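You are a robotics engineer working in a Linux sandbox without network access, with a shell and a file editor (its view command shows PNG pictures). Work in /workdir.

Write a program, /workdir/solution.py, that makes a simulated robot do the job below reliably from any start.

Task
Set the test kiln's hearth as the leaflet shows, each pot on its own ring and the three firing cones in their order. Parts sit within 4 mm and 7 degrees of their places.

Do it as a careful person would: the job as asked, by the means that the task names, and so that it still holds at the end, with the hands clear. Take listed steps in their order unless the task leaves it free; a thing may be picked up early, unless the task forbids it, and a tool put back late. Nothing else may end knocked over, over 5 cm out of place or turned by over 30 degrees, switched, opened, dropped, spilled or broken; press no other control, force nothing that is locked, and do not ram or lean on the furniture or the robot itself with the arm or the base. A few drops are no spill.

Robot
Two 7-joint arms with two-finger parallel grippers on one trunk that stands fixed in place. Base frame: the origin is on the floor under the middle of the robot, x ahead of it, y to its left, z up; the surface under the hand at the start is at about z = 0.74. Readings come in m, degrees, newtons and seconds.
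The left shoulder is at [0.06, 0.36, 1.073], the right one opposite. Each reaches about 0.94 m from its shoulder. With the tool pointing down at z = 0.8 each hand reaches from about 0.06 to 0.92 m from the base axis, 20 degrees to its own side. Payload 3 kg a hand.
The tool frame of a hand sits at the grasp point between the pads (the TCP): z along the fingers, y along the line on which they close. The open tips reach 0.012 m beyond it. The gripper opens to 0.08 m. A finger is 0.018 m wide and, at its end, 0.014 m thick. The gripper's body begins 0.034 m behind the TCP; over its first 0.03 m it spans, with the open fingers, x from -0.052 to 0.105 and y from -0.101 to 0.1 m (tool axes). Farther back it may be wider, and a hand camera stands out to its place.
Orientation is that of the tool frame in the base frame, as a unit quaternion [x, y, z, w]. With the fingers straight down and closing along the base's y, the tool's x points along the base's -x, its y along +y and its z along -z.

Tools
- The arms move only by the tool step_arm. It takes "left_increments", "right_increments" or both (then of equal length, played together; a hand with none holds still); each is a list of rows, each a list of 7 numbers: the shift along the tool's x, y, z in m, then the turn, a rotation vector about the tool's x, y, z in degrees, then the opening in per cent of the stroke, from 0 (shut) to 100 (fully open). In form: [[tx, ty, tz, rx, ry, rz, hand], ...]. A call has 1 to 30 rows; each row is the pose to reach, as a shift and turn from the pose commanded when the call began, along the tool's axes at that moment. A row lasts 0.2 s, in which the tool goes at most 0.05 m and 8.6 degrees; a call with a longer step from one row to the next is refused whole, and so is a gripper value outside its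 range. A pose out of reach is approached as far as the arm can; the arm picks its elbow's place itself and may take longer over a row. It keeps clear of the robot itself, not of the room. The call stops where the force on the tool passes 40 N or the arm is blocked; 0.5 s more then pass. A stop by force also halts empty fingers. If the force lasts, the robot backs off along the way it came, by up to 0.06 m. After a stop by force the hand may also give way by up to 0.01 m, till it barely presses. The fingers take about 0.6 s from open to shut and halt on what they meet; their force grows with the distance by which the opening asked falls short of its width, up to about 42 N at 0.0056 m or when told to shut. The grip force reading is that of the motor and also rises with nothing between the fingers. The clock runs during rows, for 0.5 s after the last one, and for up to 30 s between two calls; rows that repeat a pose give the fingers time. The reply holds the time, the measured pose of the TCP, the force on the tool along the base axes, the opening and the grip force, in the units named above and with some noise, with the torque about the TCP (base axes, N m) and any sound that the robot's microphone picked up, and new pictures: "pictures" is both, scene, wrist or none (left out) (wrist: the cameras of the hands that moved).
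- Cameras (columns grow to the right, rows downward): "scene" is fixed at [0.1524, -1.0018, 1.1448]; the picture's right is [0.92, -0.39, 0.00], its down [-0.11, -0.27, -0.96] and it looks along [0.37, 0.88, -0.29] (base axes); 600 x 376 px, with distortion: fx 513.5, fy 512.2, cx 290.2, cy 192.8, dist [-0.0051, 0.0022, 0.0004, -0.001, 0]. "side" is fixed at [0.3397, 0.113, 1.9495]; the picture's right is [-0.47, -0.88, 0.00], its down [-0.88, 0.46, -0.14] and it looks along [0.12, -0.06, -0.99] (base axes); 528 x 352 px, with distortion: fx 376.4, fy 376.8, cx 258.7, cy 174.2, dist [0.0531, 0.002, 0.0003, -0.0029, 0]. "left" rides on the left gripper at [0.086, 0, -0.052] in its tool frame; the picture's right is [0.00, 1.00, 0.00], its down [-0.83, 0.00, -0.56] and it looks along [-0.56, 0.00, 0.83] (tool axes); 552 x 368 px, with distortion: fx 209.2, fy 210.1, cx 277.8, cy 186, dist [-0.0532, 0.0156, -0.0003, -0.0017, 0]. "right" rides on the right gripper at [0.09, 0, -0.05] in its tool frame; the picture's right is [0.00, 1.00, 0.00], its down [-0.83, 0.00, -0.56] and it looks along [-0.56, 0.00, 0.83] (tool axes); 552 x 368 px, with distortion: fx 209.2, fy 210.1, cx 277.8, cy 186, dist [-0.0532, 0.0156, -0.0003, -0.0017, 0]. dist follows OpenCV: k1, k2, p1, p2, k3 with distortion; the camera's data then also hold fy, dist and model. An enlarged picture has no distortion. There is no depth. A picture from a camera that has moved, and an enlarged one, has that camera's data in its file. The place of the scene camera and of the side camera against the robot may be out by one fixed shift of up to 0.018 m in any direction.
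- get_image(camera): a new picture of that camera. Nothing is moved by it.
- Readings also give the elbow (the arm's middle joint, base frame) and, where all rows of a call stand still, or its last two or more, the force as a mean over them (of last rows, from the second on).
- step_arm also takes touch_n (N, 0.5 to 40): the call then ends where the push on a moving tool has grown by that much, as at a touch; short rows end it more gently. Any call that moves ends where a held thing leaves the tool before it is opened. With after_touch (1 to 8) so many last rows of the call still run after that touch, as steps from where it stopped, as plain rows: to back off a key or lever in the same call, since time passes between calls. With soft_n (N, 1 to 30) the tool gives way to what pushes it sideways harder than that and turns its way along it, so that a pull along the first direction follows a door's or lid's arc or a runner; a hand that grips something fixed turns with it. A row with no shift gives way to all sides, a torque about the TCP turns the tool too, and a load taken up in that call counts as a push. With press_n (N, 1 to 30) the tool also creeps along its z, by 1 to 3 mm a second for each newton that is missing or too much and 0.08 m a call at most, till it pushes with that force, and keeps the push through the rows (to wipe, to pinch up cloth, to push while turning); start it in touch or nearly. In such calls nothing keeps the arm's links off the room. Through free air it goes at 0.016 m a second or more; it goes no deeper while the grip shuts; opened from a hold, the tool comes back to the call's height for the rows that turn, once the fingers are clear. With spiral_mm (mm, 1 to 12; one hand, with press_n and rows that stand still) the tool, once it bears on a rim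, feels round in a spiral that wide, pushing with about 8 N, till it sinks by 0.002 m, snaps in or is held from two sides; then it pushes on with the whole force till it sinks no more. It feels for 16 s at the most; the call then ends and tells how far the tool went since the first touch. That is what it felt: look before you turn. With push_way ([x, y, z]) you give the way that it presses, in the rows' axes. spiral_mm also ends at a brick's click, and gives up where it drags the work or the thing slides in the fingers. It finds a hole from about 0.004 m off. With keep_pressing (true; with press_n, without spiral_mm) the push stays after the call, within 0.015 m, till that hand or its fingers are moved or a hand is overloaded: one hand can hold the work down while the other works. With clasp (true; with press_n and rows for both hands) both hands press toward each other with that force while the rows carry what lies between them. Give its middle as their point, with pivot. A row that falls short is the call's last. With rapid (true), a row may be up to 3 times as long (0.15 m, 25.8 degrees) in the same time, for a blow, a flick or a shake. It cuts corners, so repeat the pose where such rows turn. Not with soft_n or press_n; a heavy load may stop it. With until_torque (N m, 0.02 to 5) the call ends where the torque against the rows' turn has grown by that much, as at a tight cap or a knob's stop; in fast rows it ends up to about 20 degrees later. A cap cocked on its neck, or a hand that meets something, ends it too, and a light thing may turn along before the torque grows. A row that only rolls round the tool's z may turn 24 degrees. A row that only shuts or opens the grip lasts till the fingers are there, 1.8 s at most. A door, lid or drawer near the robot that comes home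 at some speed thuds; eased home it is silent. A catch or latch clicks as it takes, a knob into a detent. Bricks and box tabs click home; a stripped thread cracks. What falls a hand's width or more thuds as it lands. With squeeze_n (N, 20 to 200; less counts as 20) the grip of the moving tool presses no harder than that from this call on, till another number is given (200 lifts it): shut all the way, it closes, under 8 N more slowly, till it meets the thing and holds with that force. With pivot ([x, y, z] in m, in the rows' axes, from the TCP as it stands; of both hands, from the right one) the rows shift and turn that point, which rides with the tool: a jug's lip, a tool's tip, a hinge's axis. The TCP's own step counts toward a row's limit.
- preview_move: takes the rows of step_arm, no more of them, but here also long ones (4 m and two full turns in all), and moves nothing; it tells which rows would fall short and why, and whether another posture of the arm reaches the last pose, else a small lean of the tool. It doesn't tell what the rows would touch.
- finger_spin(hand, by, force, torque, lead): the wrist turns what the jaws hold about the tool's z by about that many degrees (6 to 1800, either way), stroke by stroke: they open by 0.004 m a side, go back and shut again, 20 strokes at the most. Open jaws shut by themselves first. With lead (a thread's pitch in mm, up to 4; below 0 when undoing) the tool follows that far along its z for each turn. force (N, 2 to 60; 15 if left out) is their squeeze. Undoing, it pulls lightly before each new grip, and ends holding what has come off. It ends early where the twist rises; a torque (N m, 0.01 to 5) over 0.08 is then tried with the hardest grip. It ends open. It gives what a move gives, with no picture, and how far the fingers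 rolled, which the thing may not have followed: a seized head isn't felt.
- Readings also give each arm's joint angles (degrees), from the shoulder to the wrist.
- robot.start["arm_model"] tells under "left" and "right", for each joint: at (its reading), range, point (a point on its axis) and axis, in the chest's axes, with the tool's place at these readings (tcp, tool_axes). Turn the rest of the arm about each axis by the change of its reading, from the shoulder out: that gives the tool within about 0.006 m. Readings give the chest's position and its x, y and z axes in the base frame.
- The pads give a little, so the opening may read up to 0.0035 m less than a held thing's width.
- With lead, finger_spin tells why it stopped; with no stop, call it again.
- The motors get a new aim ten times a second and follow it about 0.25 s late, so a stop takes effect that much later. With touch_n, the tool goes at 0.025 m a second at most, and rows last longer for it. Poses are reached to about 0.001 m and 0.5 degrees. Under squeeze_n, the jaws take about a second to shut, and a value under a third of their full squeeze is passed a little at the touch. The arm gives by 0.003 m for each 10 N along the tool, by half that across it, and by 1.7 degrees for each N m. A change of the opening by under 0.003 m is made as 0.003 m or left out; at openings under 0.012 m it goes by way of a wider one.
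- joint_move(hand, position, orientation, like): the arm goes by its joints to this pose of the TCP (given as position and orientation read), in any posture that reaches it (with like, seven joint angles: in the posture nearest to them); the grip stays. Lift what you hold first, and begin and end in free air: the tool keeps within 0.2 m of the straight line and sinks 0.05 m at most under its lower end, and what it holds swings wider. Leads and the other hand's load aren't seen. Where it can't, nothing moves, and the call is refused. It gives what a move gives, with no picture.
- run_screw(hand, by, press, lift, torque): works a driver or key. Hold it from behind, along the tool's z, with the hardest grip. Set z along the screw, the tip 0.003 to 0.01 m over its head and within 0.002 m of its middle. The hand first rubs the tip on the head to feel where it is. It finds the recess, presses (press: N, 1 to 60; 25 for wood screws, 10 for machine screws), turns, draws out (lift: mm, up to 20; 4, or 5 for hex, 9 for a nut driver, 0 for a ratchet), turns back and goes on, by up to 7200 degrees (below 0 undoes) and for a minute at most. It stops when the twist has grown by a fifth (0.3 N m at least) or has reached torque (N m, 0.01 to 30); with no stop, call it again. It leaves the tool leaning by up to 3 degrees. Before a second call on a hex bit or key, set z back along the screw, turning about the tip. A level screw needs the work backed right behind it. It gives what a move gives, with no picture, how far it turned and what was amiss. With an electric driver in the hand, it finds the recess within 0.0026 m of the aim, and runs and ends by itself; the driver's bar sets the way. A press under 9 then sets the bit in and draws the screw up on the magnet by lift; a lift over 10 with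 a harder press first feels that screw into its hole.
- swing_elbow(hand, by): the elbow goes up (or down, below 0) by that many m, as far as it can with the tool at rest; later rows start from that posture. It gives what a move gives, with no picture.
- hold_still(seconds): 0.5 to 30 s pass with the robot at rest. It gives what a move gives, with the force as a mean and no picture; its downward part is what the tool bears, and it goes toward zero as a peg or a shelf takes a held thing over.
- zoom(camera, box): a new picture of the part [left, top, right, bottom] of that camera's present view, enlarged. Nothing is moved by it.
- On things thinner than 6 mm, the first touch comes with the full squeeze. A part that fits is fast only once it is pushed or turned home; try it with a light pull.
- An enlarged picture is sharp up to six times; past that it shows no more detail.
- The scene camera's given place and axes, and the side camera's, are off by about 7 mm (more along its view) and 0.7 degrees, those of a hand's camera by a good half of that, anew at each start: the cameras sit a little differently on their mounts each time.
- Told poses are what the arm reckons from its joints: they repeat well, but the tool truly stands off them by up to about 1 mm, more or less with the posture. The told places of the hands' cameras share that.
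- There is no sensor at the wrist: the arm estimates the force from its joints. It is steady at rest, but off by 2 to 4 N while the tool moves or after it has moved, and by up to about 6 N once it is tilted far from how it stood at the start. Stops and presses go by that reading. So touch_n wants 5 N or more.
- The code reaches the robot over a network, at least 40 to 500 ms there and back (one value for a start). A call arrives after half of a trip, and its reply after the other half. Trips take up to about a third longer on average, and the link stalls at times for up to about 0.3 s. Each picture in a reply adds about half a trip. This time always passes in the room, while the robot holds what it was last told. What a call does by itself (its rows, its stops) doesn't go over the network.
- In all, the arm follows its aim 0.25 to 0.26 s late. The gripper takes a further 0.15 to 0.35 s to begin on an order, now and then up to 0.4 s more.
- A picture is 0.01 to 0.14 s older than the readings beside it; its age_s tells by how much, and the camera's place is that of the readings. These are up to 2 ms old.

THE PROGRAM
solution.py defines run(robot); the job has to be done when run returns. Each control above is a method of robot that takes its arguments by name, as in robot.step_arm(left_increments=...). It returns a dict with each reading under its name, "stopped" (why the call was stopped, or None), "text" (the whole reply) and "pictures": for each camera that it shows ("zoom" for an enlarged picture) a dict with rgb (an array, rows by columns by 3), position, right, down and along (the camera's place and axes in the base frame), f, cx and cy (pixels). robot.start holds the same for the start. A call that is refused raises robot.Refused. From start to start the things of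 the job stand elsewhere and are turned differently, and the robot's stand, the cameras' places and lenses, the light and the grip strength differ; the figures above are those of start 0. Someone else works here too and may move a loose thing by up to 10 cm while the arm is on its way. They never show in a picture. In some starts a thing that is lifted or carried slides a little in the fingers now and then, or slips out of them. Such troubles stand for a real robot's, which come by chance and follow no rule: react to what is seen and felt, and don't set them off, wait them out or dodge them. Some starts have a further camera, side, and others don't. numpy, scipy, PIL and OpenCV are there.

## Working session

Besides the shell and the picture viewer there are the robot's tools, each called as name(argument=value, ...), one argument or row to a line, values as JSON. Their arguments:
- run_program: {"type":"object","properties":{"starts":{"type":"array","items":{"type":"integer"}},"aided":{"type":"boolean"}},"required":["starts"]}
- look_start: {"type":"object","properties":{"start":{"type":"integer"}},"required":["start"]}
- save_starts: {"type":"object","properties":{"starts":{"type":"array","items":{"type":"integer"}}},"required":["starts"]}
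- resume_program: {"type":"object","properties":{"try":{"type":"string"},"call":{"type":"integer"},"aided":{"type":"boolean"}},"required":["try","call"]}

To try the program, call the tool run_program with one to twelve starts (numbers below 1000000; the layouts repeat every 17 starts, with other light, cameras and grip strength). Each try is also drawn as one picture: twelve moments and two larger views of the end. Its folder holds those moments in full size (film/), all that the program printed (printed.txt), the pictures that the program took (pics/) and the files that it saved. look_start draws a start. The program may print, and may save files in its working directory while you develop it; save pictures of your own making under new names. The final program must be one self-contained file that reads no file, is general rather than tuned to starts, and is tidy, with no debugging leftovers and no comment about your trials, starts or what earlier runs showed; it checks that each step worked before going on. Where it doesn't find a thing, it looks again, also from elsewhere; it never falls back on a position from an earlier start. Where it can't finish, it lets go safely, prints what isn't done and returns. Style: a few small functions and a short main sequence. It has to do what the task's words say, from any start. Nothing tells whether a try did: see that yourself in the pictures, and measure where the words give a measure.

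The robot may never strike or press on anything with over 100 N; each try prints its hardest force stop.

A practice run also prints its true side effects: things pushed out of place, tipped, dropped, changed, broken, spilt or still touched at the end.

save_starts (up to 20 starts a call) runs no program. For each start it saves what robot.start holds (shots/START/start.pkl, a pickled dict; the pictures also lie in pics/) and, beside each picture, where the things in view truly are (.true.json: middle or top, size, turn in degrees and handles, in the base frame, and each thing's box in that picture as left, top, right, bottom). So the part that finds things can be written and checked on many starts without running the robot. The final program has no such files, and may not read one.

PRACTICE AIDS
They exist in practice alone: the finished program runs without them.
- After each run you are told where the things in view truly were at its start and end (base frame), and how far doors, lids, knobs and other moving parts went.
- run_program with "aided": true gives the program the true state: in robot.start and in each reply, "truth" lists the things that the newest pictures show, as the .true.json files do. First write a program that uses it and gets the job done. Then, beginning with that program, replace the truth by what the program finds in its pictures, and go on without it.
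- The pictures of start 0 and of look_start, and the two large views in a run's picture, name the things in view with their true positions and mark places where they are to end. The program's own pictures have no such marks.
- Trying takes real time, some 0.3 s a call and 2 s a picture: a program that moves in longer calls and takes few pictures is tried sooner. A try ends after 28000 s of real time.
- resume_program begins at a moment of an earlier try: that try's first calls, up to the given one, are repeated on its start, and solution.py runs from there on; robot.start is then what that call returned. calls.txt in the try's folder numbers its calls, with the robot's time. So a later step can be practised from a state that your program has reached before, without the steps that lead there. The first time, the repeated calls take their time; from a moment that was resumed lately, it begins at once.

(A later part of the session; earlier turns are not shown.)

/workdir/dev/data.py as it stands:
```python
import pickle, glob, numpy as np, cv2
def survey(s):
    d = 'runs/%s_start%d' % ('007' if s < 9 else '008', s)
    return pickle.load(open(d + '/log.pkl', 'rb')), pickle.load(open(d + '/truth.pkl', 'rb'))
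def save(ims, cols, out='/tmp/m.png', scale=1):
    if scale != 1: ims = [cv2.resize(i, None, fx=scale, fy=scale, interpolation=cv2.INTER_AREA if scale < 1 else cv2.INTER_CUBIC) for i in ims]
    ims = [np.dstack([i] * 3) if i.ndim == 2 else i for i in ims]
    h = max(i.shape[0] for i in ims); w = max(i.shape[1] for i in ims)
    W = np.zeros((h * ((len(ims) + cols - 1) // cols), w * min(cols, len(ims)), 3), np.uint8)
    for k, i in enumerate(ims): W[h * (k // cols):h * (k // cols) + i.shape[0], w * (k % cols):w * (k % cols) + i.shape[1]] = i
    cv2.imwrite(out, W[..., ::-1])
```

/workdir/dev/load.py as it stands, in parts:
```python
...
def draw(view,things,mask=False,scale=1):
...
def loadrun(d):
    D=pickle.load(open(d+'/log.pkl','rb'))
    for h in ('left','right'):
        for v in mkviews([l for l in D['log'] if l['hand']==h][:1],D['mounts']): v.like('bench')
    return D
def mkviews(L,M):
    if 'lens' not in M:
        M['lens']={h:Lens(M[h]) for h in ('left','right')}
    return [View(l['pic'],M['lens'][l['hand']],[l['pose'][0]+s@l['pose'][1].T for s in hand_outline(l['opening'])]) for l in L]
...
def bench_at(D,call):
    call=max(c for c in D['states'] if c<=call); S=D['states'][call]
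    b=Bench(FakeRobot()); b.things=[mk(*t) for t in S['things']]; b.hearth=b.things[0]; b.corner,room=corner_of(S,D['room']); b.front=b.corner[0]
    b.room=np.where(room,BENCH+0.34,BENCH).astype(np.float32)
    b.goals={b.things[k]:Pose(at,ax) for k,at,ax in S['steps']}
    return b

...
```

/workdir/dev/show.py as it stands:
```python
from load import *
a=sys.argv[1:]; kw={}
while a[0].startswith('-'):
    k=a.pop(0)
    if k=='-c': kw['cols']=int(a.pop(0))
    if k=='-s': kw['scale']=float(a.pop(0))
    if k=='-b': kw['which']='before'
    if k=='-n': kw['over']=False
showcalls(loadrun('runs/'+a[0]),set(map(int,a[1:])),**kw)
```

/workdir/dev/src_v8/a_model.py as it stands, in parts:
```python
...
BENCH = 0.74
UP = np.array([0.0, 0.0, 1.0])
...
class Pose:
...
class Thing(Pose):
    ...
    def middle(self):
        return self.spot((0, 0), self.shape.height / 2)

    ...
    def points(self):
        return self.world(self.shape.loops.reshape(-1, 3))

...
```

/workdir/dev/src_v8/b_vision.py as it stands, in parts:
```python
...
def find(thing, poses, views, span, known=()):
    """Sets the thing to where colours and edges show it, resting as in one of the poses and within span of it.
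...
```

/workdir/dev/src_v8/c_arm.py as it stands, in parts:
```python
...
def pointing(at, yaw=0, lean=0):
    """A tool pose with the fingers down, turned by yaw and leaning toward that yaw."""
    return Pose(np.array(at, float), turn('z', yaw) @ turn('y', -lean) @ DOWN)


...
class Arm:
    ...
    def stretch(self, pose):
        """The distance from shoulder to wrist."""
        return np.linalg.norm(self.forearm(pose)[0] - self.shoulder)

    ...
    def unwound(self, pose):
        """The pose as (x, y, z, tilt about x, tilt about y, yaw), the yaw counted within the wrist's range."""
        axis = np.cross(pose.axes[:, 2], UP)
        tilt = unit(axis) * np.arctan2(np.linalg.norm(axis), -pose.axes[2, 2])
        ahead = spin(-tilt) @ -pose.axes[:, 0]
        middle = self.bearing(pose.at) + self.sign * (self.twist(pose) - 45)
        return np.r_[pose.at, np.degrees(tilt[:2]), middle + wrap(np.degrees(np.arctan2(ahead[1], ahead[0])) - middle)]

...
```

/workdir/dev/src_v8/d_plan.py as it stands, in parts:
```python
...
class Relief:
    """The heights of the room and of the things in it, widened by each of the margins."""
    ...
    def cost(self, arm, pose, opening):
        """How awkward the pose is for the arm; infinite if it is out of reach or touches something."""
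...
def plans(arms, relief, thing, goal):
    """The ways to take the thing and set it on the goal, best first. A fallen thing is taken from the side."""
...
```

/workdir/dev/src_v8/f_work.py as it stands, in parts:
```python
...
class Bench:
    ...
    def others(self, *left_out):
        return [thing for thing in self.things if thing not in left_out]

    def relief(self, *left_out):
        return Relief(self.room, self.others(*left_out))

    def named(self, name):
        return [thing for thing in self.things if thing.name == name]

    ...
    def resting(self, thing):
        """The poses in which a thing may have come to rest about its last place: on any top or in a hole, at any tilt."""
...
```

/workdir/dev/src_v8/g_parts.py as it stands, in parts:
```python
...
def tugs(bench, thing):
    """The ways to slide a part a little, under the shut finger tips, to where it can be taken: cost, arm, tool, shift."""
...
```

run_program(
  starts=[612,613,614,615,616,7017,7018,7019,7020,7021,7022,7023],
)

```text
start 612: the program ran to its end; ended at 932 s after 574 calls; force stops 0; side effects: none; picture: runs/046_start612/film.png
truly, at the start (base frame, m): tall kiln prop middle [0.464, 0.43, 0.793], turned 45.0 degrees; tall kiln prop middle [0.464, 0.054, 0.793], turned -161.0 degrees; tall kiln prop middle [0.713, 0.093, 0.793], turned -66.0 degrees; green bud bottle middle [0.748, -0.073, 0.778], turned 137.0 degrees; black bud bottle middle [0.384, -0.342, 0.778], turned 93.0 degrees; blue bud bottle middle [0.475, -0.197, 0.778], turned 37.0 degrees; three-ring kiln shelf middle [0.577, 0.235, 0.779], turned -87.0 degrees; short kiln prop middle [0.799, 0.042, 0.779], turned -106.0 degrees; short kiln prop middle [0.442, 0.294,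 0.779], turned 46.0 degrees; short kiln prop middle [0.41, 0.216, 0.779], turned -105.0 degrees; white sake cup middle [0.565, -0.507, 0.763], turned 172.0 degrees; red sake cup middle [0.457, -0.301, 0.763], turned 154.0 degrees; yellow sake cup middle [0.383, -0.22, 0.763], turned 3.0 degrees; top kiln shelf middle [0.62, -0.265, 0.779], turned -90.0 degrees; brown salt jar middle [0.484, -0.407, 0.759], turned 88.0 degrees; salt jar lid middle [0.651, -0.493, 0.753], turned 178.0 degrees
truly, at the end (base frame, m): tall kiln prop middle [0.526, 0.001, 0.833], turned -14.0 degrees; tall kiln prop middle [0.645, -0.079, 0.833], turned -176.0 degrees; tall kiln prop middle [0.645, 0.078, 0.833], turned -81.0 degrees; green bud bottle middle [0.542, 0.064, 0.818], turned 0.0 degrees; black bud bottle middle [0.632, 0.0, 0.818], turned 91.0 degrees; blue bud bottle middle [0.54, -0.063, 0.818], turned 90.0 degrees; three-ring kiln shelf middle [0.585, 0.0, 0.872], turned -90.0 degrees; short kiln prop middle [0.645, -0.078, 0.915], turned -16.0 degrees; short kiln prop middle [0.525, 0.0, 0.915], turned 16.0 degrees; short kiln prop middle [0.645, 0.079, 0.915], turned -120.0 degrees; white sake cup middle [0.542, 0.063, 0.899], turned -172.0 degrees; red sake cup middle [0.631, 0.001, 0.899], turned -173.0 degrees; yellow sake cup middle [0.541, -0.064, 0.899], turned 78.0 degrees; top kiln shelf middle [0.585, 0.0, 0.94], turned -90.0 degrees; brown salt jar middle [0.563, 0.05, 0.963], turned 146.0 degrees; salt jar lid middle [0.563, 0.05, 0.988], turned -122.0 degrees
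the red cup slipped from the fingers
the jar is not where it was

start 613: the program ran to its end; ended at 910 s after 546 calls; force stops 0; side effects: none; picture: runs/046_start613/film.png
truly, at the start (base frame, m): tall kiln prop middle [0.457, 0.108, 0.793], turned -40.0 degrees; tall kiln prop middle [0.38, 0.465, 0.793], turned 152.0 degrees; tall kiln prop middle [0.54, 0.239, 0.793], turned -58.0 degrees; green bud bottle middle [0.5, -0.213, 0.778], turned -69.0 degrees; black bud bottle middle [0.373, -0.152, 0.778], turned 109.0 degrees; blue bud bottle middle [0.75, -0.006, 0.778], turned 158.0 degrees; three-ring kiln shelf middle [0.672, 0.347, 0.779], turned -84.0 degrees; short kiln prop middle [0.455, 0.285, 0.779], turned 7.0 degrees; short kiln prop middle [0.568, 0.185, 0.779], turned -26.0 degrees; short kiln prop middle [0.4, 0.19, 0.779], turned -18.0 degrees; white sake cup middle [0.387, -0.327, 0.763], turned 47.0 degrees; red sake cup middle [0.447, -0.429, 0.763], turned -137.0 degrees; yellow sake cup middle [0.472, -0.134, 0.763], turned 68.0 degrees; top kiln shelf middle [0.632, -0.236, 0.779], turned -91.0 degrees; brown salt jar middle [0.619, -0.436, 0.759], turned -10.0 degrees; salt jar lid middle [0.688, -0.339, 0.753], turned 59.0 degrees
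truly, at the end (base frame, m): tall kiln prop middle [0.645, -0.028, 0.834], turned -55.0 degrees; tall kiln prop middle [0.526, 0.05, 0.833], turned 107.0 degrees; tall kiln prop middle [0.645, 0.128, 0.833], turned -58.0 degrees; green bud bottle middle [0.542, 0.115, 0.818], turned -90.0 degrees; black bud bottle middle [0.631, 0.049, 0.818], turned 180.0 degrees; blue bud bottle middle [0.542, -0.014, 0.818], turned -90.0 degrees; three-ring kiln shelf middle [0.585, 0.05, 0.872], turned -90.0 degrees; short kiln prop middle [0.525, 0.05, 0.915], turned -9.0 degrees; short kiln prop middle [0.645, -0.028, 0.915], turned -10.0 degrees; short kiln prop middle [0.645, 0.129, 0.915], turned -3.0 degrees; white sake cup middle [0.542, 0.115, 0.899], turned 47.0 degrees; red sake cup middle [0.631, 0.05, 0.899], turned -17.0 degrees; yellow sake cup middle [0.541, -0.013, 0.899], turned 143.0 degrees; top kiln shelf middle [0.586, 0.05, 0.94], turned -90.0 degrees; brown salt jar middle [0.563, 0.1, 0.963], turned 50.0 degrees; salt jar lid middle [0.563, 0.1, 0.988], turned 134.0 degrees

start 614: the program ran to its end; ended at 894 s after 564 calls; force stops 0; side effects: none; picture: runs/046_start614/film.png
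truly, at the start (base frame, m): tall kiln prop middle [0.506, 0.323, 0.793], turned 1.0 degrees; tall kiln prop middle [0.758, 0.048, 0.793], turned -113.0 degrees; tall kiln prop middle [0.434, 0.315, 0.793], turned -46.0 degrees; green bud bottle middle [0.652, -0.525, 0.778], turned 154.0 degrees; black bud bottle middle [0.724, -0.524, 0.778], turned -176.0 degrees; blue bud bottle middle [0.837, -0.149, 0.778], turned 104.0 degrees; three-ring kiln shelf middle [0.711, 0.218, 0.779], turned -67.0 degrees; short kiln prop middle [0.536, 0.136, 0.779], turned 156.0 degrees; short kiln prop middle [0.506, 0.012, 0.779], turned 13.0 degrees; short kiln prop middle [0.608, 0.388, 0.779], turned 107.0 degrees; white sake cup middle [0.527, -0.374, 0.763], turned 35.0 degrees; red sake cup middle [0.518, -0.216, 0.763], turned -85.0 degrees; yellow sake cup middle [0.537, -0.293, 0.763], turned 24.0 degrees; top kiln shelf middle [0.67, -0.315, 0.779], turned -90.0 degrees; brown salt jar middle [0.561, -0.509, 0.759], turned 102.0 degrees; salt jar lid middle [0.739, -0.44, 0.753], turned 137.0 degrees
truly, at the end (base frame, m): tall kiln prop middle [0.576, -0.051, 0.833], turned -44.0 degrees; tall kiln prop middle [0.695, -0.127, 0.834], turned -127.0 degrees; tall kiln prop middle [0.695, 0.027, 0.833], turned -91.0 degrees; green bud bottle middle [0.592, 0.014, 0.818], turned 180.0 degrees; black bud bottle middle [0.681, -0.049, 0.818], turned 90.0 degrees; blue bud bottle middle [0.591, -0.114, 0.818], turned -180.0 degrees; three-ring kiln shelf middle [0.635, -0.05, 0.872], turned -90.0 degrees; short kiln prop middle [0.696, 0.028, 0.915], turned 156.0 degrees; short kiln prop middle [0.695, -0.128, 0.915], turned 43.0 degrees; short kiln prop middle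 [0.575, -0.05, 0.915], turned 1.0 degrees; white sake cup middle [0.592, 0.014, 0.899], turned 35.0 degrees; red sake cup middle [0.681, -0.05, 0.899], turned -116.0 degrees; yellow sake cup middle [0.591, -0.113, 0.899], turned 129.0 degrees; top kiln shelf middle [0.635, -0.051, 0.94], turned -90.0 degrees; brown salt jar middle [0.614, 0.0, 0.963], turned 147.0 degrees; salt jar lid middle [0.614, -0.001, 0.988], turned 107.0 degrees

start 615: the program ran to its end; ended at 816 s after 508 calls; force stops 0; side effects: none; picture: runs/046_start615/film.png
truly, at the start (base frame, m): tall kiln prop middle [0.514, 0.369, 0.793], turned 109.0 degrees; tall kiln prop middle [0.7, 0.269, 0.793], turned 132.0 degrees; tall kiln prop middle [0.633, 0.45, 0.793], turned -113.0 degrees; green bud bottle middle [0.594, -0.256, 0.778], turned -3.0 degrees; black bud bottle middle [0.77, -0.329, 0.778], turned 103.0 degrees; blue bud bottle middle [0.619, -0.096, 0.778], turned -74.0 degrees; three-ring kiln shelf middle [0.843, 0.318, 0.779], turned -96.0 degrees; short kiln prop middle [0.573, 0.383, 0.779], turned -172.0 degrees; short kiln prop middle [0.577, 0.445, 0.779], turned 29.0 degrees; short kiln prop middle [0.63, 0.53, 0.779], turned 11.0 degrees; white sake cup middle [0.52, -0.238, 0.763], turned 115.0 degrees; red sake cup middle [0.526, -0.123, 0.763], turned -88.0 degrees; yellow sake cup middle [0.598, -0.182, 0.763], turned 178.0 degrees; top kiln shelf middle [0.77, -0.164, 0.779], turned -90.0 degrees; brown salt jar middle [0.667, -0.325, 0.759], turned 103.0 degrees; salt jar lid middle [0.733, -0.443, 0.753], turned 64.0 degrees
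truly, at the end (base frame, m): tall kiln prop middle [0.796, 0.178, 0.833], turned 94.0 degrees; tall kiln prop middle [0.796, 0.022, 0.833], turned 102.0 degrees; tall kiln prop middle [0.675, 0.101, 0.833], turned -157.0 degrees; green bud bottle middle [0.691, 0.164, 0.818], turned 0.0 degrees; black bud bottle middle [0.781, 0.1, 0.818], turned 180.0 degrees; blue bud bottle middle [0.69, 0.037, 0.818], turned -1.0 degrees; three-ring kiln shelf middle [0.735, 0.1, 0.872], turned -90.0 degrees; short kiln prop middle [0.795, 0.023, 0.915], turned 83.0 degrees; short kiln prop middle [0.795, 0.177, 0.915], turned -31.0 degrees; short kiln prop middle [0.676, 0.101, 0.915], turned -34.0 degrees; white sake cup middle [0.691, 0.164, 0.899], turned 70.0 degrees; red sake cup middle [0.782, 0.1, 0.899], turned -59.0 degrees; yellow sake cup middle [0.691, 0.037, 0.899], turned -93.0 degrees; top kiln shelf middle [0.736, 0.1, 0.94], turned -91.0 degrees; brown salt jar middle [0.714, 0.15, 0.963], turned 133.0 degrees; salt jar lid middle [0.713, 0.15, 0.988], turned 138.0 degrees

start 616: the program ran to its end; ended at 869 s after 502 calls; force stops 0; side effects: none; picture: runs/046_start616/film.png
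truly, at the start (base frame, m): tall kiln prop middle [0.755, 0.066, 0.793], turned -152.0 degrees; tall kiln prop middle [0.451, 0.187, 0.793], turned 166.0 degrees; tall kiln prop middle [0.498, 0.11, 0.793], turned 68.0 degrees; green bud bottle middle [0.623, -0.499, 0.778], turned 94.0 degrees; black bud bottle middle [0.538, -0.452, 0.778], turned -69.0 degrees; blue bud bottle middle [0.457, -0.442, 0.778], turned 171.0 degrees; three-ring kiln shelf middle [0.651, 0.301, 0.779], turned -95.0 degrees; short kiln prop middle [0.417, 0.323, 0.779], turned -119.0 degrees; short kiln prop middle [0.556, 0.134, 0.779], turned 176.0 degrees; short kiln prop middle [0.525, 0.338, 0.779], turned 70.0 degrees; white sake cup middle [0.486, -0.339, 0.763], turned -87.0 degrees; red sake cup middle [0.521, -0.196, 0.763], turned -69.0 degrees; yellow sake cup middle [0.398, -0.306, 0.763], turned -154.0 degrees; top kiln shelf middle [0.652, -0.249, 0.779], turned -92.0 degrees; brown salt jar middle [0.74, -0.516, 0.759], turned -118.0 degrees; salt jar lid middle [0.431, -0.228, 0.753], turned 99.0 degrees
truly, at the end (base frame, m): tall kiln prop middle [0.695, -0.078, 0.834], turned -152.0 degrees; tall kiln prop middle [0.575, 0.001, 0.833], turned 165.0 degrees; tall kiln prop middle [0.695, 0.079, 0.834], turned 83.0 degrees; green bud bottle middle [0.591, 0.064, 0.818], turned 91.0 degrees; black bud bottle middle [0.681, 0.0, 0.818], turned 1.0 degrees; blue bud bottle middle [0.591, -0.063, 0.818], turned 90.0 degrees; three-ring kiln shelf middle [0.635, 0.0, 0.872], turned -90.0 degrees; short kiln prop middle [0.695, 0.079, 0.915], turned -150.0 degrees; short kiln prop middle [0.695, -0.078, 0.915], turned -154.0 degrees; short kiln prop middle [0.575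, 0.0, 0.915], turned 41.0 degrees; white sake cup middle [0.592, 0.064, 0.899], turned -87.0 degrees; red sake cup middle [0.681, 0.0, 0.899], turned -25.0 degrees; yellow sake cup middle [0.59, -0.063, 0.899], turned -65.0 degrees; top kiln shelf middle [0.635, 0.0, 0.94], turned -90.0 degrees; brown salt jar middle [0.614, 0.05, 0.963], turned -73.0 degrees; salt jar lid middle [0.614, 0.05, 0.988], turned 114.0 degrees

start 7017: the program ran to its end; ended at 949 s after 521 calls; force stops 0; side effects: none; picture: runs/046_start7017/film.png
truly, at the start (base frame, m): tall kiln prop middle [0.559, 0.064, 0.793], turned 30.0 degrees; tall kiln prop middle [0.478, 0.357, 0.793], turned 124.0 degrees; tall kiln prop middle [0.635, 0.177, 0.793], turned -89.0 degrees; green bud bottle middle [0.548, -0.403, 0.778], turned -41.0 degrees; black bud bottle middle [0.49, -0.278, 0.778], turned -115.0 degrees; blue bud bottle middle [0.868, -0.279, 0.778], turned -86.0 degrees; three-ring kiln shelf middle [0.776, 0.143, 0.779], turned -81.0 degrees; short kiln prop middle [0.499, 0.255, 0.779], turned -39.0 degrees; short kiln prop middle [0.64, 0.277, 0.779], turned -89.0 degrees; short kiln prop middle [0.518, 0.19, 0.779], turned -42.0 degrees; white sake cup middle [0.573, -0.29, 0.763], turned -166.0 degrees; red sake cup middle [0.473, -0.405, 0.763], turned 70.0 degrees; yellow sake cup middle [0.607, -0.568, 0.763], turned 164.0 degrees; top kiln shelf middle [0.707, -0.364, 0.779], turned -90.0 degrees; brown salt jar middle [0.719, -0.552, 0.759], turned 124.0 degrees; salt jar lid middle [0.497, -0.518, 0.753], turned -93.0 degrees
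truly, at the end (base frame, m): tall kiln prop middle [0.746, -0.178, 0.833], turned 1.0 degrees; tall kiln prop middle [0.625, -0.101, 0.833], turned 79.0 degrees; tall kiln prop middle [0.745, -0.023, 0.833], turned -104.0 degrees; green bud bottle middle [0.641, -0.036, 0.818], turned -1.0 degrees; black bud bottle middle [0.732, -0.101, 0.818], turned 90.0 degrees; blue bud bottle middle [0.64, -0.163, 0.818], turned -90.0 degrees; three-ring kiln shelf middle [0.685, -0.1, 0.872], turned -90.0 degrees; short kiln prop middle [0.746, -0.022, 0.915], turned -69.0 degrees; short kiln prop middle [0.625, -0.1, 0.915], turned -119.0 degrees; short kiln prop middle [0.746, -0.178, 0.915], turned -131.0 degrees; white sake cup middle [0.641, -0.035, 0.899], turned -150.0 degrees; red sake cup middle [0.73, -0.1, 0.899], turned -171.0 degrees; yellow sake cup middle [0.641, -0.164, 0.899], turned -76.0 degrees; top kiln shelf middle [0.686, -0.1, 0.94], turned -90.0 degrees; brown salt jar middle [0.663, -0.05, 0.963], turned 154.0 degrees; salt jar lid middle [0.662, -0.051, 0.988], turned -47.0 degrees

start 7018: the program ran to its end; ended at 1496 s after 853 calls; force stops 0; side effects: none; picture: runs/046_start7018/film.png
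truly, at the start (base frame, m): tall kiln prop middle [0.719, 0.086, 0.793], turned -40.0 degrees; tall kiln prop middle [0.488, 0.393, 0.793], turned -41.0 degrees; tall kiln prop middle [0.6, 0.343, 0.793], turned -19.0 degrees; green bud bottle middle [0.616, -0.397, 0.778], turned 63.0 degrees; black bud bottle middle [0.559, -0.572, 0.778], turned 57.0 degrees; blue bud bottle middle [0.601, -0.259, 0.778], turned 79.0 degrees; three-ring kiln shelf middle [0.735, 0.227, 0.779], turned -83.0 degrees; short kiln prop middle [0.536, 0.298, 0.779], turned 143.0 degrees; short kiln prop middle [0.572, 0.163, 0.779], turned 54.0 degrees; short kiln prop middle [0.483, 0.006, 0.779], turned 21.0 degrees; white sake cup middle [0.668, -0.578, 0.763], turned 77.0 degrees; red sake cup middle [0.5, -0.235, 0.763], turned -168.0 degrees; yellow sake cup middle [0.535, -0.442, 0.763], turned -133.0 degrees; top kiln shelf middle [0.742, -0.323, 0.779], turned -89.0 degrees; brown salt jar middle [0.647, -0.485, 0.759], turned 134.0 degrees; salt jar lid middle [0.796, -0.506, 0.753], turned -157.0 degrees
truly, at the end (base frame, m): tall kiln prop middle [0.745, -0.127, 0.833], turned -10.0 degrees; tall kiln prop middle [0.625, -0.05, 0.833], turned -64.0 degrees; tall kiln prop middle [0.745, 0.028, 0.834], turned -41.0 degrees; green bud bottle middle [0.642, 0.014, 0.818], turned 91.0 degrees; black bud bottle middle [0.732, -0.05, 0.818], turned 91.0 degrees; blue bud bottle middle [0.641, -0.114, 0.818], turned -1.0 degrees; three-ring kiln shelf middle [0.685, -0.05, 0.872], turned -90.0 degrees; short kiln prop middle [0.625, -0.05, 0.915], turned 114.0 degrees; short kiln prop middle [0.745, 0.028, 0.915], turned 39.0 degrees; short kiln prop middle [0.745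, -0.128, 0.915], turned -10.0 degrees; white sake cup middle [0.641, 0.015, 0.899], turned 92.0 degrees; red sake cup middle [0.731, -0.05, 0.899], turned -78.0 degrees; yellow sake cup middle [0.64, -0.114, 0.899], turned -13.0 degrees; top kiln shelf middle [0.686, -0.049, 0.94], turned -90.0 degrees; brown salt jar middle [0.664, 0.0, 0.963], turned 179.0 degrees; salt jar lid middle [0.665, 0.0, 0.988], turned -82.0 degrees
the tall prop slipped from the fingers
the tall prop slipped from the fingers
the tall prop slipped from the fingers
the blue bottle slipped from the fingers
the yellow cone is not where it was
the yellow cone is not where it was
the yellow cone is not where it was
the yellow cone is not where it was
the yellow cone is not where it was
the yellow cone is not where it was
the yellow cone is not where it was
the yellow cone is not where it was
the yellow cone is not where it was
Stopped because the yellow cone would not sit in its place. Not set: green cone

start 7019: the program ran to its end; ended at 488 s after 307 calls; force stops 0; side effects: ks red cup broken; picture: runs/046_start7019/film.png
truly, at the start (base frame, m): tall kiln prop middle [0.783, 0.11, 0.793], turned -9.0 degrees; tall kiln prop middle [0.804, 0.209, 0.793], turned 130.0 degrees; tall kiln prop middle [0.588, 0.418, 0.793], turned 172.0 degrees; green bud bottle middle [0.434, -0.202, 0.778], turned -164.0 degrees; black bud bottle middle [0.522, -0.414, 0.778], turned -65.0 degrees; blue bud bottle middle [0.521, -0.227, 0.778], turned -109.0 degrees; three-ring kiln shelf middle [0.669, 0.283, 0.779], turned -90.0 degrees; short kiln prop middle [0.498, 0.19, 0.779], turned -1.0 degrees; short kiln prop middle [0.437, 0.203, 0.779], turned 51.0 degrees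; short kiln prop middle [0.473, 0.281, 0.779], turned -158.0 degrees; white sake cup middle [0.439, -0.47, 0.763], turned 2.0 degrees; red sake cup middle [0.426, -0.272, 0.763], turned -162.0 degrees; yellow sake cup middle [0.521, -0.157, 0.763], turned -175.0 degrees; top kiln shelf middle [0.712, -0.305, 0.779], turned -91.0 degrees; brown salt jar middle [0.674, -0.543, 0.759], turned 87.0 degrees; salt jar lid middle [0.513, -0.328, 0.753], turned -27.0 degrees
truly, at the end (base frame, m): tall kiln prop middle [0.695, -0.079, 0.834], turned -99.0 degrees; tall kiln prop middle [0.696, 0.078, 0.833], turned 84.0 degrees; tall kiln prop middle [0.576, 0.0, 0.833], turned 142.0 degrees; green bud bottle middle [0.592, 0.064, 0.818], turned -180.0 degrees; black bud bottle middle [0.681, 0.001, 0.818], turned 0.0 degrees; blue bud bottle middle [0.591, -0.065, 0.818], turned 179.0 degrees; three-ring kiln shelf middle [0.635, 0.0, 0.872], turned -90.0 degrees; short kiln prop middle [0.695, -0.078, 0.916], turned -31.0 degrees; short kiln prop middle [0.695, 0.078, 0.916], turned 51.0 degrees; short kiln prop middle [0.574, 0.0, 0.915], turned -174.0 degrees; white sake cup middle [0.439, -0.47, 0.763], turned 2.0 degrees; red sake cup middle [15.246, -5.184, -59.987], turned -156.0 degrees; yellow sake cup middle [0.521, -0.157, 0.763], turned -175.0 degrees; top kiln shelf middle [0.712, -0.305, 0.779], turned -91.0 degrees; brown salt jar middle [0.674, -0.543, 0.759], turned 87.0 degrees; salt jar lid middle [0.513, -0.328, 0.753], turned -27.0 degrees
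the red cup slipped from the fingers
Stopped because the red cup was not found again. Not set: red cup, white cup, yellow cup, top shelf, cone holder, jar, lid, pink cone, yellow cone, green cone

start 7020: the program ran to its end; ended at 1022 s after 521 calls; force stops 0; side effects: none; picture: runs/046_start7020/film.png
truly, at the start (base frame, m): tall kiln prop middle [0.494, 0.154, 0.793], turned 114.0 degrees; tall kiln prop middle [0.446, 0.22, 0.793], turned -104.0 degrees; tall kiln prop middle [0.505, 0.235, 0.793], turned 59.0 degrees; green bud bottle middle [0.561, -0.246, 0.778], turned -100.0 degrees; black bud bottle middle [0.693, -0.481, 0.778], turned 74.0 degrees; blue bud bottle middle [0.797, -0.081, 0.778], turned 143.0 degrees; three-ring kiln shelf middle [0.693, 0.196, 0.779], turned -71.0 degrees; short kiln prop middle [0.511, 0.291, 0.779], turned 151.0 degrees; short kiln prop middle [0.513, 0.096, 0.779], turned 120.0 degrees; short kiln prop middle [0.531, 0.366, 0.779], turned -9.0 degrees; white sake cup middle [0.467, -0.368, 0.763], turned -114.0 degrees; red sake cup middle [0.485, -0.266, 0.763], turned 125.0 degrees; yellow sake cup middle [0.446, -0.458, 0.763], turned 110.0 degrees; top kiln shelf middle [0.693, -0.312, 0.779], turned -92.0 degrees; brown salt jar middle [0.693, -0.598, 0.759], turned 167.0 degrees; salt jar lid middle [0.611, -0.521, 0.753], turned 131.0 degrees
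truly, at the end (base frame, m): tall kiln prop middle [0.695, -0.129, 0.834], turned 85.0 degrees; tall kiln prop middle [0.696, 0.027, 0.833], turned -43.0 degrees; tall kiln prop middle [0.575, -0.05, 0.833], turned 30.0 degrees; green bud bottle middle [0.591, 0.014, 0.818], turned -89.0 degrees; black bud bottle middle [0.682, -0.05, 0.818], turned -179.0 degrees; blue bud bottle middle [0.591, -0.115, 0.818], turned -89.0 degrees; three-ring kiln shelf middle [0.634, -0.05, 0.872], turned -90.0 degrees; short kiln prop middle [0.695, 0.028, 0.915], turned 137.0 degrees; short kiln prop middle [0.695, -0.128, 0.915], turned 91.0 degrees; short kiln prop middle [0.575, -0.05, 0.915], turned -55.0 degrees; white sake cup middle [0.592, 0.014, 0.899], turned -110.0 degrees; red sake cup middle [0.681, -0.049, 0.899], turned 125.0 degrees; yellow sake cup middle [0.59, -0.113, 0.899], turned -130.0 degrees; top kiln shelf middle [0.636, -0.05, 0.94], turned -90.0 degrees; brown salt jar middle [0.613, 0.0, 0.963], turned -140.0 degrees; salt jar lid middle [0.613, 0.0, 0.988], turned 176.0 degrees
the white cup slipped from the fingers

start 7021: the program ran to its end; ended at 1032 s after 583 calls; force stops 0; side effects: none; picture: runs/046_start7021/film.png
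truly, at the start (base frame, m): tall kiln prop middle [0.464, 0.43, 0.793], turned 45.0 degrees; tall kiln prop middle [0.464, 0.054, 0.793], turned -161.0 degrees; tall kiln prop middle [0.713, 0.093, 0.793], turned -66.0 degrees; green bud bottle middle [0.748, -0.073, 0.778], turned 137.0 degrees; black bud bottle middle [0.384, -0.342, 0.778], turned 93.0 degrees; blue bud bottle middle [0.475, -0.197, 0.778], turned 37.0 degrees; three-ring kiln shelf middle [0.577, 0.235, 0.779], turned -87.0 degrees; short kiln prop middle [0.799, 0.042, 0.779], turned -106.0 degrees; short kiln prop middle [0.442, 0.294, 0.779], turned 46.0 degrees; short kiln prop middle [0.41, 0.216, 0.779], turned -105.0 degrees; white sake cup middle [0.565, -0.507, 0.763], turned 172.0 degrees; red sake cup middle [0.457, -0.301, 0.763], turned 154.0 degrees; yellow sake cup middle [0.383, -0.22, 0.763], turned 3.0 degrees; top kiln shelf middle [0.62, -0.265, 0.779], turned -90.0 degrees; brown salt jar middle [0.484, -0.407, 0.759], turned 88.0 degrees; salt jar lid middle [0.651, -0.493, 0.753], turned 178.0 degrees
truly, at the end (base frame, m): tall kiln prop middle [0.525, 0.0, 0.833], turned -14.0 degrees; tall kiln prop middle [0.646, -0.077, 0.833], turned -176.0 degrees; tall kiln prop middle [0.645, 0.078, 0.833], turned -81.0 degrees; green bud bottle middle [0.541, 0.064, 0.818], turned 0.0 degrees; black bud bottle middle [0.631, -0.001, 0.818], turned 91.0 degrees; blue bud bottle middle [0.54, -0.063, 0.818], turned 90.0 degrees; three-ring kiln shelf middle [0.586, 0.0, 0.872], turned -90.0 degrees; short kiln prop middle [0.646, -0.078, 0.915], turned -15.0 degrees; short kiln prop middle [0.525, 0.0, 0.915], turned 16.0 degrees; short kiln prop middle [0.645, 0.078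, 0.915], turned -120.0 degrees; white sake cup middle [0.542, 0.064, 0.899], turned -129.0 degrees; red sake cup middle [0.631, 0.0, 0.899], turned -100.0 degrees; yellow sake cup middle [0.54, -0.063, 0.899], turned 63.0 degrees; top kiln shelf middle [0.586, 0.0, 0.94], turned -90.0 degrees; brown salt jar middle [0.564, 0.051, 0.963], turned 133.0 degrees; salt jar lid middle [0.564, 0.051, 0.988], turned -121.0 degrees
the white cup slipped from the fingers
the cone holder slipped from the fingers

start 7022: the program ran to its end; ended at 942 s after 552 calls; force stops 0; side effects: none; picture: runs/046_start7022/film.png
truly, at the start (base frame, m): tall kiln prop middle [0.457, 0.108, 0.793], turned -40.0 degrees; tall kiln prop middle [0.38, 0.465, 0.793], turned 152.0 degrees; tall kiln prop middle [0.54, 0.239, 0.793], turned -58.0 degrees; green bud bottle middle [0.5, -0.213, 0.778], turned -69.0 degrees; black bud bottle middle [0.373, -0.152, 0.778], turned 109.0 degrees; blue bud bottle middle [0.75, -0.006, 0.778], turned 158.0 degrees; three-ring kiln shelf middle [0.672, 0.347, 0.779], turned -84.0 degrees; short kiln prop middle [0.455, 0.285, 0.779], turned 7.0 degrees; short kiln prop middle [0.568, 0.185, 0.779], turned -26.0 degrees; short kiln prop middle [0.4, 0.19, 0.779], turned -18.0 degrees; white sake cup middle [0.387, -0.327, 0.763], turned 47.0 degrees; red sake cup middle [0.447, -0.429, 0.763], turned -137.0 degrees; yellow sake cup middle [0.472, -0.134, 0.763], turned 68.0 degrees; top kiln shelf middle [0.632, -0.236, 0.779], turned -91.0 degrees; brown salt jar middle [0.619, -0.436, 0.759], turned -10.0 degrees; salt jar lid middle [0.688, -0.339, 0.753], turned 59.0 degrees
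truly, at the end (base frame, m): tall kiln prop middle [0.645, -0.028, 0.834], turned -55.0 degrees; tall kiln prop middle [0.525, 0.05, 0.833], turned 107.0 degrees; green bud bottle middle [0.542, 0.114, 0.818], turned -91.0 degrees; black bud bottle middle [0.631, 0.049, 0.818], turned 180.0 degrees; blue bud bottle middle [0.542, -0.015, 0.818], turned -90.0 degrees; three-ring kiln shelf middle [0.585, 0.05, 0.872], turned -90.0 degrees; short kiln prop middle [0.525, 0.05, 0.915], turned -9.0 degrees; short kiln prop middle [0.645, -0.029, 0.915], turned -10.0 degrees; short kiln prop middle [0.645, 0.128, 0.915], turned -3.0 degrees; white sake cup middle [0.541, 0.114, 0.899], turned 47.0 degrees; red sake cup middle [0.629, 0.051, 0.899], turned -17.0 degrees; yellow sake cup middle [0.541, -0.014, 0.899], turned 144.0 degrees; top kiln shelf middle [0.585, 0.05, 0.94], turned -90.0 degrees; brown salt jar middle [0.563, 0.101, 0.963], turned 50.0 degrees; cone plaque middle [0.585, 0.01, 0.953], turned 90.0 degrees; pink firing cone middle [0.584, 0.038, 0.979], turned 30.0 degrees

start 7023: the program ran to its end; ended at 317 s after 185 calls; force stops 0; side effects: none; picture: runs/046_start7023/film.png
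truly, at the start (base frame, m): tall kiln prop middle [0.506, 0.323, 0.793], turned 1.0 degrees; tall kiln prop middle [0.758, 0.048, 0.793], turned -113.0 degrees; tall kiln prop middle [0.434, 0.315, 0.793], turned -46.0 degrees; green bud bottle middle [0.652, -0.525, 0.778], turned 154.0 degrees; black bud bottle middle [0.724, -0.524, 0.778], turned -176.0 degrees; blue bud bottle middle [0.837, -0.149, 0.778], turned 104.0 degrees; three-ring kiln shelf middle [0.711, 0.218, 0.779], turned -67.0 degrees; short kiln prop middle [0.536, 0.136, 0.779], turned 156.0 degrees; short kiln prop middle [0.506, 0.012, 0.779], turned 13.0 degrees; short kiln prop middle [0.608, 0.388, 0.779], turned 107.0 degrees; white sake cup middle [0.527, -0.374, 0.763], turned 35.0 degrees; red sake cup middle [0.518, -0.216, 0.763], turned -85.0 degrees; yellow sake cup middle [0.537, -0.293, 0.763], turned 24.0 degrees; top kiln shelf middle [0.67, -0.315, 0.779], turned -90.0 degrees; brown salt jar middle [0.561, -0.509, 0.759], turned 102.0 degrees; salt jar lid middle [0.739, -0.44, 0.753], turned 137.0 degrees
truly, at the end (base frame, m): tall kiln prop middle [0.575, -0.05, 0.833], turned -43.0 degrees; tall kiln prop middle [0.696, -0.127, 0.833], turned -127.0 degrees; tall kiln prop middle [0.695, 0.028, 0.833], turned -91.0 degrees; green bud bottle middle [0.591, 0.014, 0.818], turned -180.0 degrees; black bud bottle middle [0.681, -0.05, 0.818], turned -90.0 degrees; blue bud bottle middle [0.889, -0.154, 0.759], turned 64.0 degrees; three-ring kiln shelf middle [0.711, 0.218, 0.779], turned -67.0 degrees; short kiln prop middle [0.536, 0.136, 0.779], turned 156.0 degrees; short kiln prop middle [0.506, 0.012, 0.779], turned 13.0 degrees; short kiln prop middle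 [0.555, 0.393, 0.779], turned 53.0 degrees; white sake cup middle [0.527, -0.374, 0.763], turned 35.0 degrees; red sake cup middle [0.518, -0.216, 0.763], turned -85.0 degrees; yellow sake cup middle [0.537, -0.293, 0.763], turned 24.0 degrees; top kiln shelf middle [0.67, -0.315, 0.779], turned -90.0 degrees; brown salt jar middle [0.561, -0.509, 0.759], turned 102.0 degrees; salt jar lid middle [0.739, -0.44, 0.753], turned 137.0 degrees
the blue bottle slipped from the fingers
Stopped because no way was found to take the blue bottle to its place. Not set: blue bottle, three-ring shelf, short prop, short prop, short prop, red cup, white cup, yellow cup, top shelf, cone holder, jar, lid, pink cone, yellow cone, green cone
```

```bash
cd /workdir; export OMP_NUM_THREADS=1; sed -n '/bring pink cone/,$p' runs/046_start7018/trace.txt | cut -c1-170 | head -60; echo; tail -22 runs/046_start7019/trace.txt | cut -c1-190; echo; tail -22 runs/046_start7023/trace.txt | cut -c1-190
```

```text
593 bring pink cone [ 0.493 -0.164  0.745] -> [0.0, -14.0, 209.0]
595 take right cost 2.3 tips 27 pick [  3.   8. 162.] place 150.0
600   fit rack  share 0.99 moved [0.2, 0.3, 0.0] tilt 0.0 dyaw 0.1 z 0.7400 
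601   fit pink cone  share 1.00 moved [0.3, -0.3, 0.0] tilt 0.0 dyaw 0.6 z 0.7450 
604   shut 0.0081 26.4 [2.3, -1.0, 0.1]
609   fit cone holder  share 1.00 moved [0.1, 0.4, 0.0] tilt 0.0 dyaw 0.2 z 0.9440 
610   fit pink cone held share 0.98 moved [0.1, 0.1, -0.6] tilt 0.7 dyaw -0.3 z 0.9760 
614   settle 4 [0.2, 0.0, 0.8]
615    STOP stopped in row 18 (right hand): the force on the tool changed by as much as was asked; the [0.684, -0.0649, 0.9898] [1.9, 0.3, 3.1] 0.0081
618   fit pink cone  share 0.97 moved [0.5, 0.2, 0.0] tilt 0.0 dyaw -1.3 z 0.9490 
618 bring yellow cone [ 0.474 -0.073  0.745] -> [0.0, -40.0, 209.0]
621 take right cost 4.3 tips 27 pick [  0.  -0. 102.] place 90.0
625   fit rack  share 1.00 moved [-0.2, -0.6, 0.0] tilt 0.0 dyaw -0.1 z 0.7400 
626   fit yellow cone  share 1.00 moved [-0.0, -0.4, 0.0] tilt 0.0 dyaw 0.3 z 0.7450 
629   shut 0.0083 26.2 [-0.1, 0.1, 1.1]
634   fit cone holder  share 0.98 moved [-0.3, -0.2, 0.0] tilt 0.0 dyaw -0.1 z 0.9440 
635   fit yellow cone held share 0.95 moved [0.2, -1.5, 0.3] tilt 4.8 dyaw 0.1 z 0.9762 
636   settle 1 [-0.2, 0.1, -0.0]
637    STOP stopped in row 6 (right hand): the force on the tool changed by as much as was asked; the  [0.6856, -0.0918, 1.002] [0.5, 0.4, 1.9] 0.0081
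639   fit yellow cone held share 0.95 moved [-0.2, -0.3, 0.6] tilt 2.8 dyaw -0.3 z 0.9773 
640   settle 1 [0.2, 0.1, -0.3]
641    STOP stopped in row 6 (right hand): the force on the tool changed by as much as was asked; the  [0.6853, -0.0928, 1.0015] [0.3, -1.3, 3.1] 0.0081
643   fit yellow cone held share 0.85 moved [0.1, 1.1, -1.5] tilt 0.9 dyaw 0.5 z 0.9754 
646   settle 3 [0.5, 0.2, 0.0]
647    STOP stopped in row 5 (right hand): the force on the tool changed by as much as was asked; the  [0.6873, -0.0927, 1.0025] [1.0, -0.2, 1.6] 0.0081
649   fit yellow cone held share 0.89 moved [-0.1, 1.4, -1.1] tilt 0.9 dyaw 1.4 z 0.9769 
650   settle 1 [-0.4, -0.0, -0.5]
651    STOP stopped in row 7 (right hand): the force on the tool changed by as much as was asked; the  [0.6853, -0.0912, 1.0016] [0.3, -1.5, 0.8] 0.0081
653   fit yellow cone held share 0.90 moved [-0.5, 1.7, -1.2] tilt 2.8 dyaw 1.0 z 0.9752 
656   settle 3 [-0.2, 0.2, 0.3]
657    STOP stopped in row 7 (right hand): the force on the tool changed by as much as was asked; the  [0.6835, -0.0929, 1.0013] [0.5, -0.7, 0.7] 0.0081
659   fit yellow cone held share 1.00 moved [-0.4, 3.7, -2.3] tilt 6.3 dyaw 1.3 z 0.9735 
660   settle 1 [-0.1, 0.5, 1.1]
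661    STOP stopped in row 9 (right hand): the force on the tool changed by as much as was asked; the  [0.6853, -0.0931, 1.0028] [0.2, -0.6, 2.1] 0.0081
663   fit yellow cone held share 1.00 moved [-0.0, -1.2, 0.4] tilt 1.2 dyaw -0.0 z 0.9754 
664   settle 1 [0.1, -0.3, 0.3]
665    STOP stopped in row 7 (right hand): the force on the tool changed by as much as was asked; the  [0.6883, -0.0901, 1.0028] [1.7, 0.3, 2.8] 0.0081
667   fit yellow cone held share 1.00 moved [-0.1, 0.4, 0.1] tilt 0.1 dyaw -0.4 z 0.9759 
669   settle 2 [-0.1, -0.4, -0.2]
670    STOP stopped in row 7 (right hand): the force on the tool changed by as much as was asked; the  [0.6869, -0.0877, 1.0027] [-0.1, -0.1, 1.6] 0.0081
672   fit yellow cone held share 1.00 moved [0.1, -0.1, -0.1] tilt 0.1 dyaw -0.2 z 0.9758 
673   settle 1 [-0.0, 0.3, -0.0]
674    STOP stopped in row 7 (right hand): the force on the tool changed by as much as was asked; the  [0.6839, -0.0871, 1.0027] [0.4, -0.6, 0.7] 0.0081
676   fit yellow cone held share 1.00 moved [-0.2, 0.1, 0.0] tilt 0.2 dyaw 0.2 z 0.9759 
677   settle 1 [0.3, 0.1, -0.1]
678    STOP stopped in row 17 (right hand): the force on the tool changed by as much as was asked; the [0.6824, -0.0899, 0.9898] [0.2, 1.1, 1.9] 0.0081
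681   fit yellow cone  share 1.00 moved [-2.8, 0.3, 0.0] tilt 0.0 dyaw 0.5 z 0.9490 
683 take right cost 5.8 tips 27 pick [16.  0. 91.] place 90.0
687   fit cone holder  share 0.98 moved [0.3, 0.6, 0.0] tilt 0.0 dyaw 0.0 z 0.9440 
688   fit yellow cone  share 0.39 moved [-0.4, -0.1, 0.0] tilt 0.0 dyaw 0.2 z 0.9490 
688   !! Lost the yellow cone is not where it was
688 look_for yellow cone
698   -> look_for yellow cone middle [ 0.682 -0.09   0.979] tilt 0
702 take right cost 5.7 tips 27 pick [16. -0. 89.] place 90.0
706   fit cone holder  share 0.99 moved [-0.1, -0.4, 0.0] tilt 0.0 dyaw -0.1 z 0.9440 
707   fit yellow cone  share 0.47 moved [-0.9, -0.3, 0.0] tilt 0.0 dyaw 0.7 z 0.9490 
707   !! Lost the yellow cone is not where it was
707 look_for yellow cone
717   -> look_for yellow cone middle [ 0.682 -0.09   0.979] tilt 0
721 take right cost 5.8 tips 27 pick [16. -0. 90.] place 90.0

231   fit short prop  share 1.00 moved [0.1, 0.3, 0.0] tilt 0.0 dyaw 0.0 z 0.7400 
234   shut 0.0297 24.1 [-1.9, -2.0, 2.5]
239   fit short prop held share 1.00 moved [-0.1, 0.4, 0.4] tilt 0.5 dyaw -0.0 z 0.9017 
240   settle 1 [0.3, 0.4, 0.1]
244   fit short prop  share 1.00 moved [0.2, 0.1, 0.0] tilt 0.0 dyaw 0.0 z 0.8760 
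244 bring short prop [0.473 0.28  0.74 ] -> [-60.0, -0.0, 136.0]
246 take left cost 0.1 tips 38 pick [  0.  -0. -60.] place -75.0
250   fit short prop  share 1.00 moved [0.2, -0.1, 0.0] tilt 0.0 dyaw 0.0 z 0.7400 
253   shut 0.0297 24.1 [-0.9, -0.9, 1.2]
258   fit short prop held share 0.99 moved [0.1, 0.3, 0.5] tilt 0.8 dyaw -0.0 z 0.9020 
259   settle 1 [-0.2, -0.1, -0.8]
263   fit short prop  share 0.99 moved [-0.4, -0.5, 0.0] tilt 0.0 dyaw 0.0 z 0.8760 
263 bring red cup [ 0.426 -0.272  0.74 ] -> [46.0, 0.0, 136.0]
266 take right cost 1.1 tips 28 pick [ 6. -6. 45.] place 135.0
270   fit red cup  share 1.00 moved [-0.4, -0.4, 0.0] tilt 0.0 dyaw 0.0 z 0.7400 
273   shut 0.0486 23.6 [1.6, -2.8, -1.8]
275    STOP stopped in row 6 (right hand): the held thing left the tool; the commanded pose is now the [0.425, -0.2743, 0.8772] [-0.3, 0.0, -3.6] 0.0
275 look_for red cup
276    SOUND {'heard': 'crash'}
307   !! Trouble the red cup was not found again
307   !! Trouble the red cup was not found again
307 end elbow y 0.4821 hearth [ 6.35242021e-01 -3.50626683e-04  7.40010243e-01] cpu 72 real 551

140   fit black bottle  share 0.97 moved [-0.2, 0.1, 0.0] tilt 0.0 dyaw 0.5 z 0.7800 
140 bring green bottle [ 0.651 -0.524  0.74 ] -> [-43.9, 64.0, 40.0]
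143 take right cost 0.3 tips 62 pick [ 0. -0. 20.] place 45.0
147   fit green bottle  share 1.00 moved [-0.3, 0.3, 0.0] tilt 0.0 dyaw -0.2 z 0.7400 
150   shut 0.0183 22.1 [0.8, 0.7, 0.9]
155   fit green bottle held share 0.97 moved [0.2, 0.8, 0.8] tilt 0.9 dyaw -0.4 z 0.7953 
156   settle 1 [0.2, 0.3, -0.5]
160   fit green bottle  share 0.98 moved [-0.5, -0.2, 0.0] tilt 0.0 dyaw 0.3 z 0.7800 
160 bring blue bottle [ 0.837 -0.149  0.74 ] -> [-44.1, -64.0, 40.0]
163 take right cost 2.2 tips 62 pick [14. -8. 60.] place 135.0
167   fit blue bottle  share 1.00 moved [-1.1, -0.3, 0.0] tilt 0.0 dyaw -1.0 z 0.7400 
170   shut 0.0183 21.8 [2.2, -1.6, 0.2]
172    STOP stopped in row 4 (right hand): the held thing left the tool; the commanded pose is now the [0.8354, -0.1499, 0.8779] [2.9, -1.2, 0.8] 0.0
172 look_for blue bottle
183   -> look_for blue bottle middle [ 0.889 -0.153  0.759] tilt 90
185 free_spots blue bottle
185   !! NoWay no way was found to take the blue bottle to its place
185 tug blue bottle [ 0.889 -0.153  0.759]
185   -> tug False
185 clear_around blue bottle
185   !! NoWay no way was found to take the blue bottle to its place
185 end elbow y 0.3981 hearth [ 0.63494259 -0.04909298  0.74000298] cpu 50 real 394
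```

```bash
cd /workdir; export OMP_NUM_THREADS=1; cat > /tmp/t28.py <<'E'
import sys; sys.path.insert(0,'/workdir/dev')
from load import *
D=loadrun('/workdir/runs/046_start7023'); b=bench_at(D,160); t,=b.named('blue bottle')
L=[x for x in D['log'] if 172<x['call']<=183]; V=mkviews(L,D['mounts'])
print(find(t,b.resting(t),V,(0.13,0.13),b.others(t)),t.middle,t.axes[:,2])
pickle.dump((t.at,t.axes),open('/tmp/bb.pkl','wb'))
rel=b.relief(t); arm=b.arms[1]
for name,r in (('all',rel),('room',Relief(b.room,[])),('bench',Relief(BENCH,[]))):
    P=plans(b.arms,r,t,t); print(name,len(P),[(round(p.cost,1),p.grip.tips,arm.unwound(t@p.pick)[3:].round(),round(arm.stretch(t@p.pick),3)) for p in P[:3]])
top=np.r_[t.middle[:2],t.points[:,2].max()]
for lean in (0,15,30,45,60):
    T=[pointing(top,yaw,lean)@Pose(-0.012*UP) for yaw in range(0,360,15)]
    print(lean,round(min(arm.stretch(x) for x in T),3),round(min(rel.cost(arm,x,0) for x in T),1))
print(len(list(w for w in tugs(b,t) if w[0]<np.inf)), len(list(tugs(b,t))))
save([draw(v,[t]) for v in V],2)
E
python3 /tmp/t28.py; cp /tmp/m.png /tmp/m1.png; python3 dev/show.py -c 3 046_start7018 635 639 643 653 659 663
```

```text
1.2763636314272273 [ 0.889  -0.1534  0.7587] [ 0.8973 -0.4415  0.    ]
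all 0 []
room 2 [(np.float64(13.0), 0.02, array([-18., -36., 154.]), np.float64(0.702)), (np.float64(13.6), 0.02, array([-14., -29., 154.]), np.float64(0.707))]
bench 2 [(np.float64(13.0), 0.02, array([-18., -36., 154.]), np.float64(0.702)), (np.float64(13.6), 0.02, array([-14., -29., 154.]), np.float64(0.707))]
0 0.77 inf
15 0.721 inf
30 0.685 4.2
45 0.669 inf
60 0.689 inf
0 2112
```

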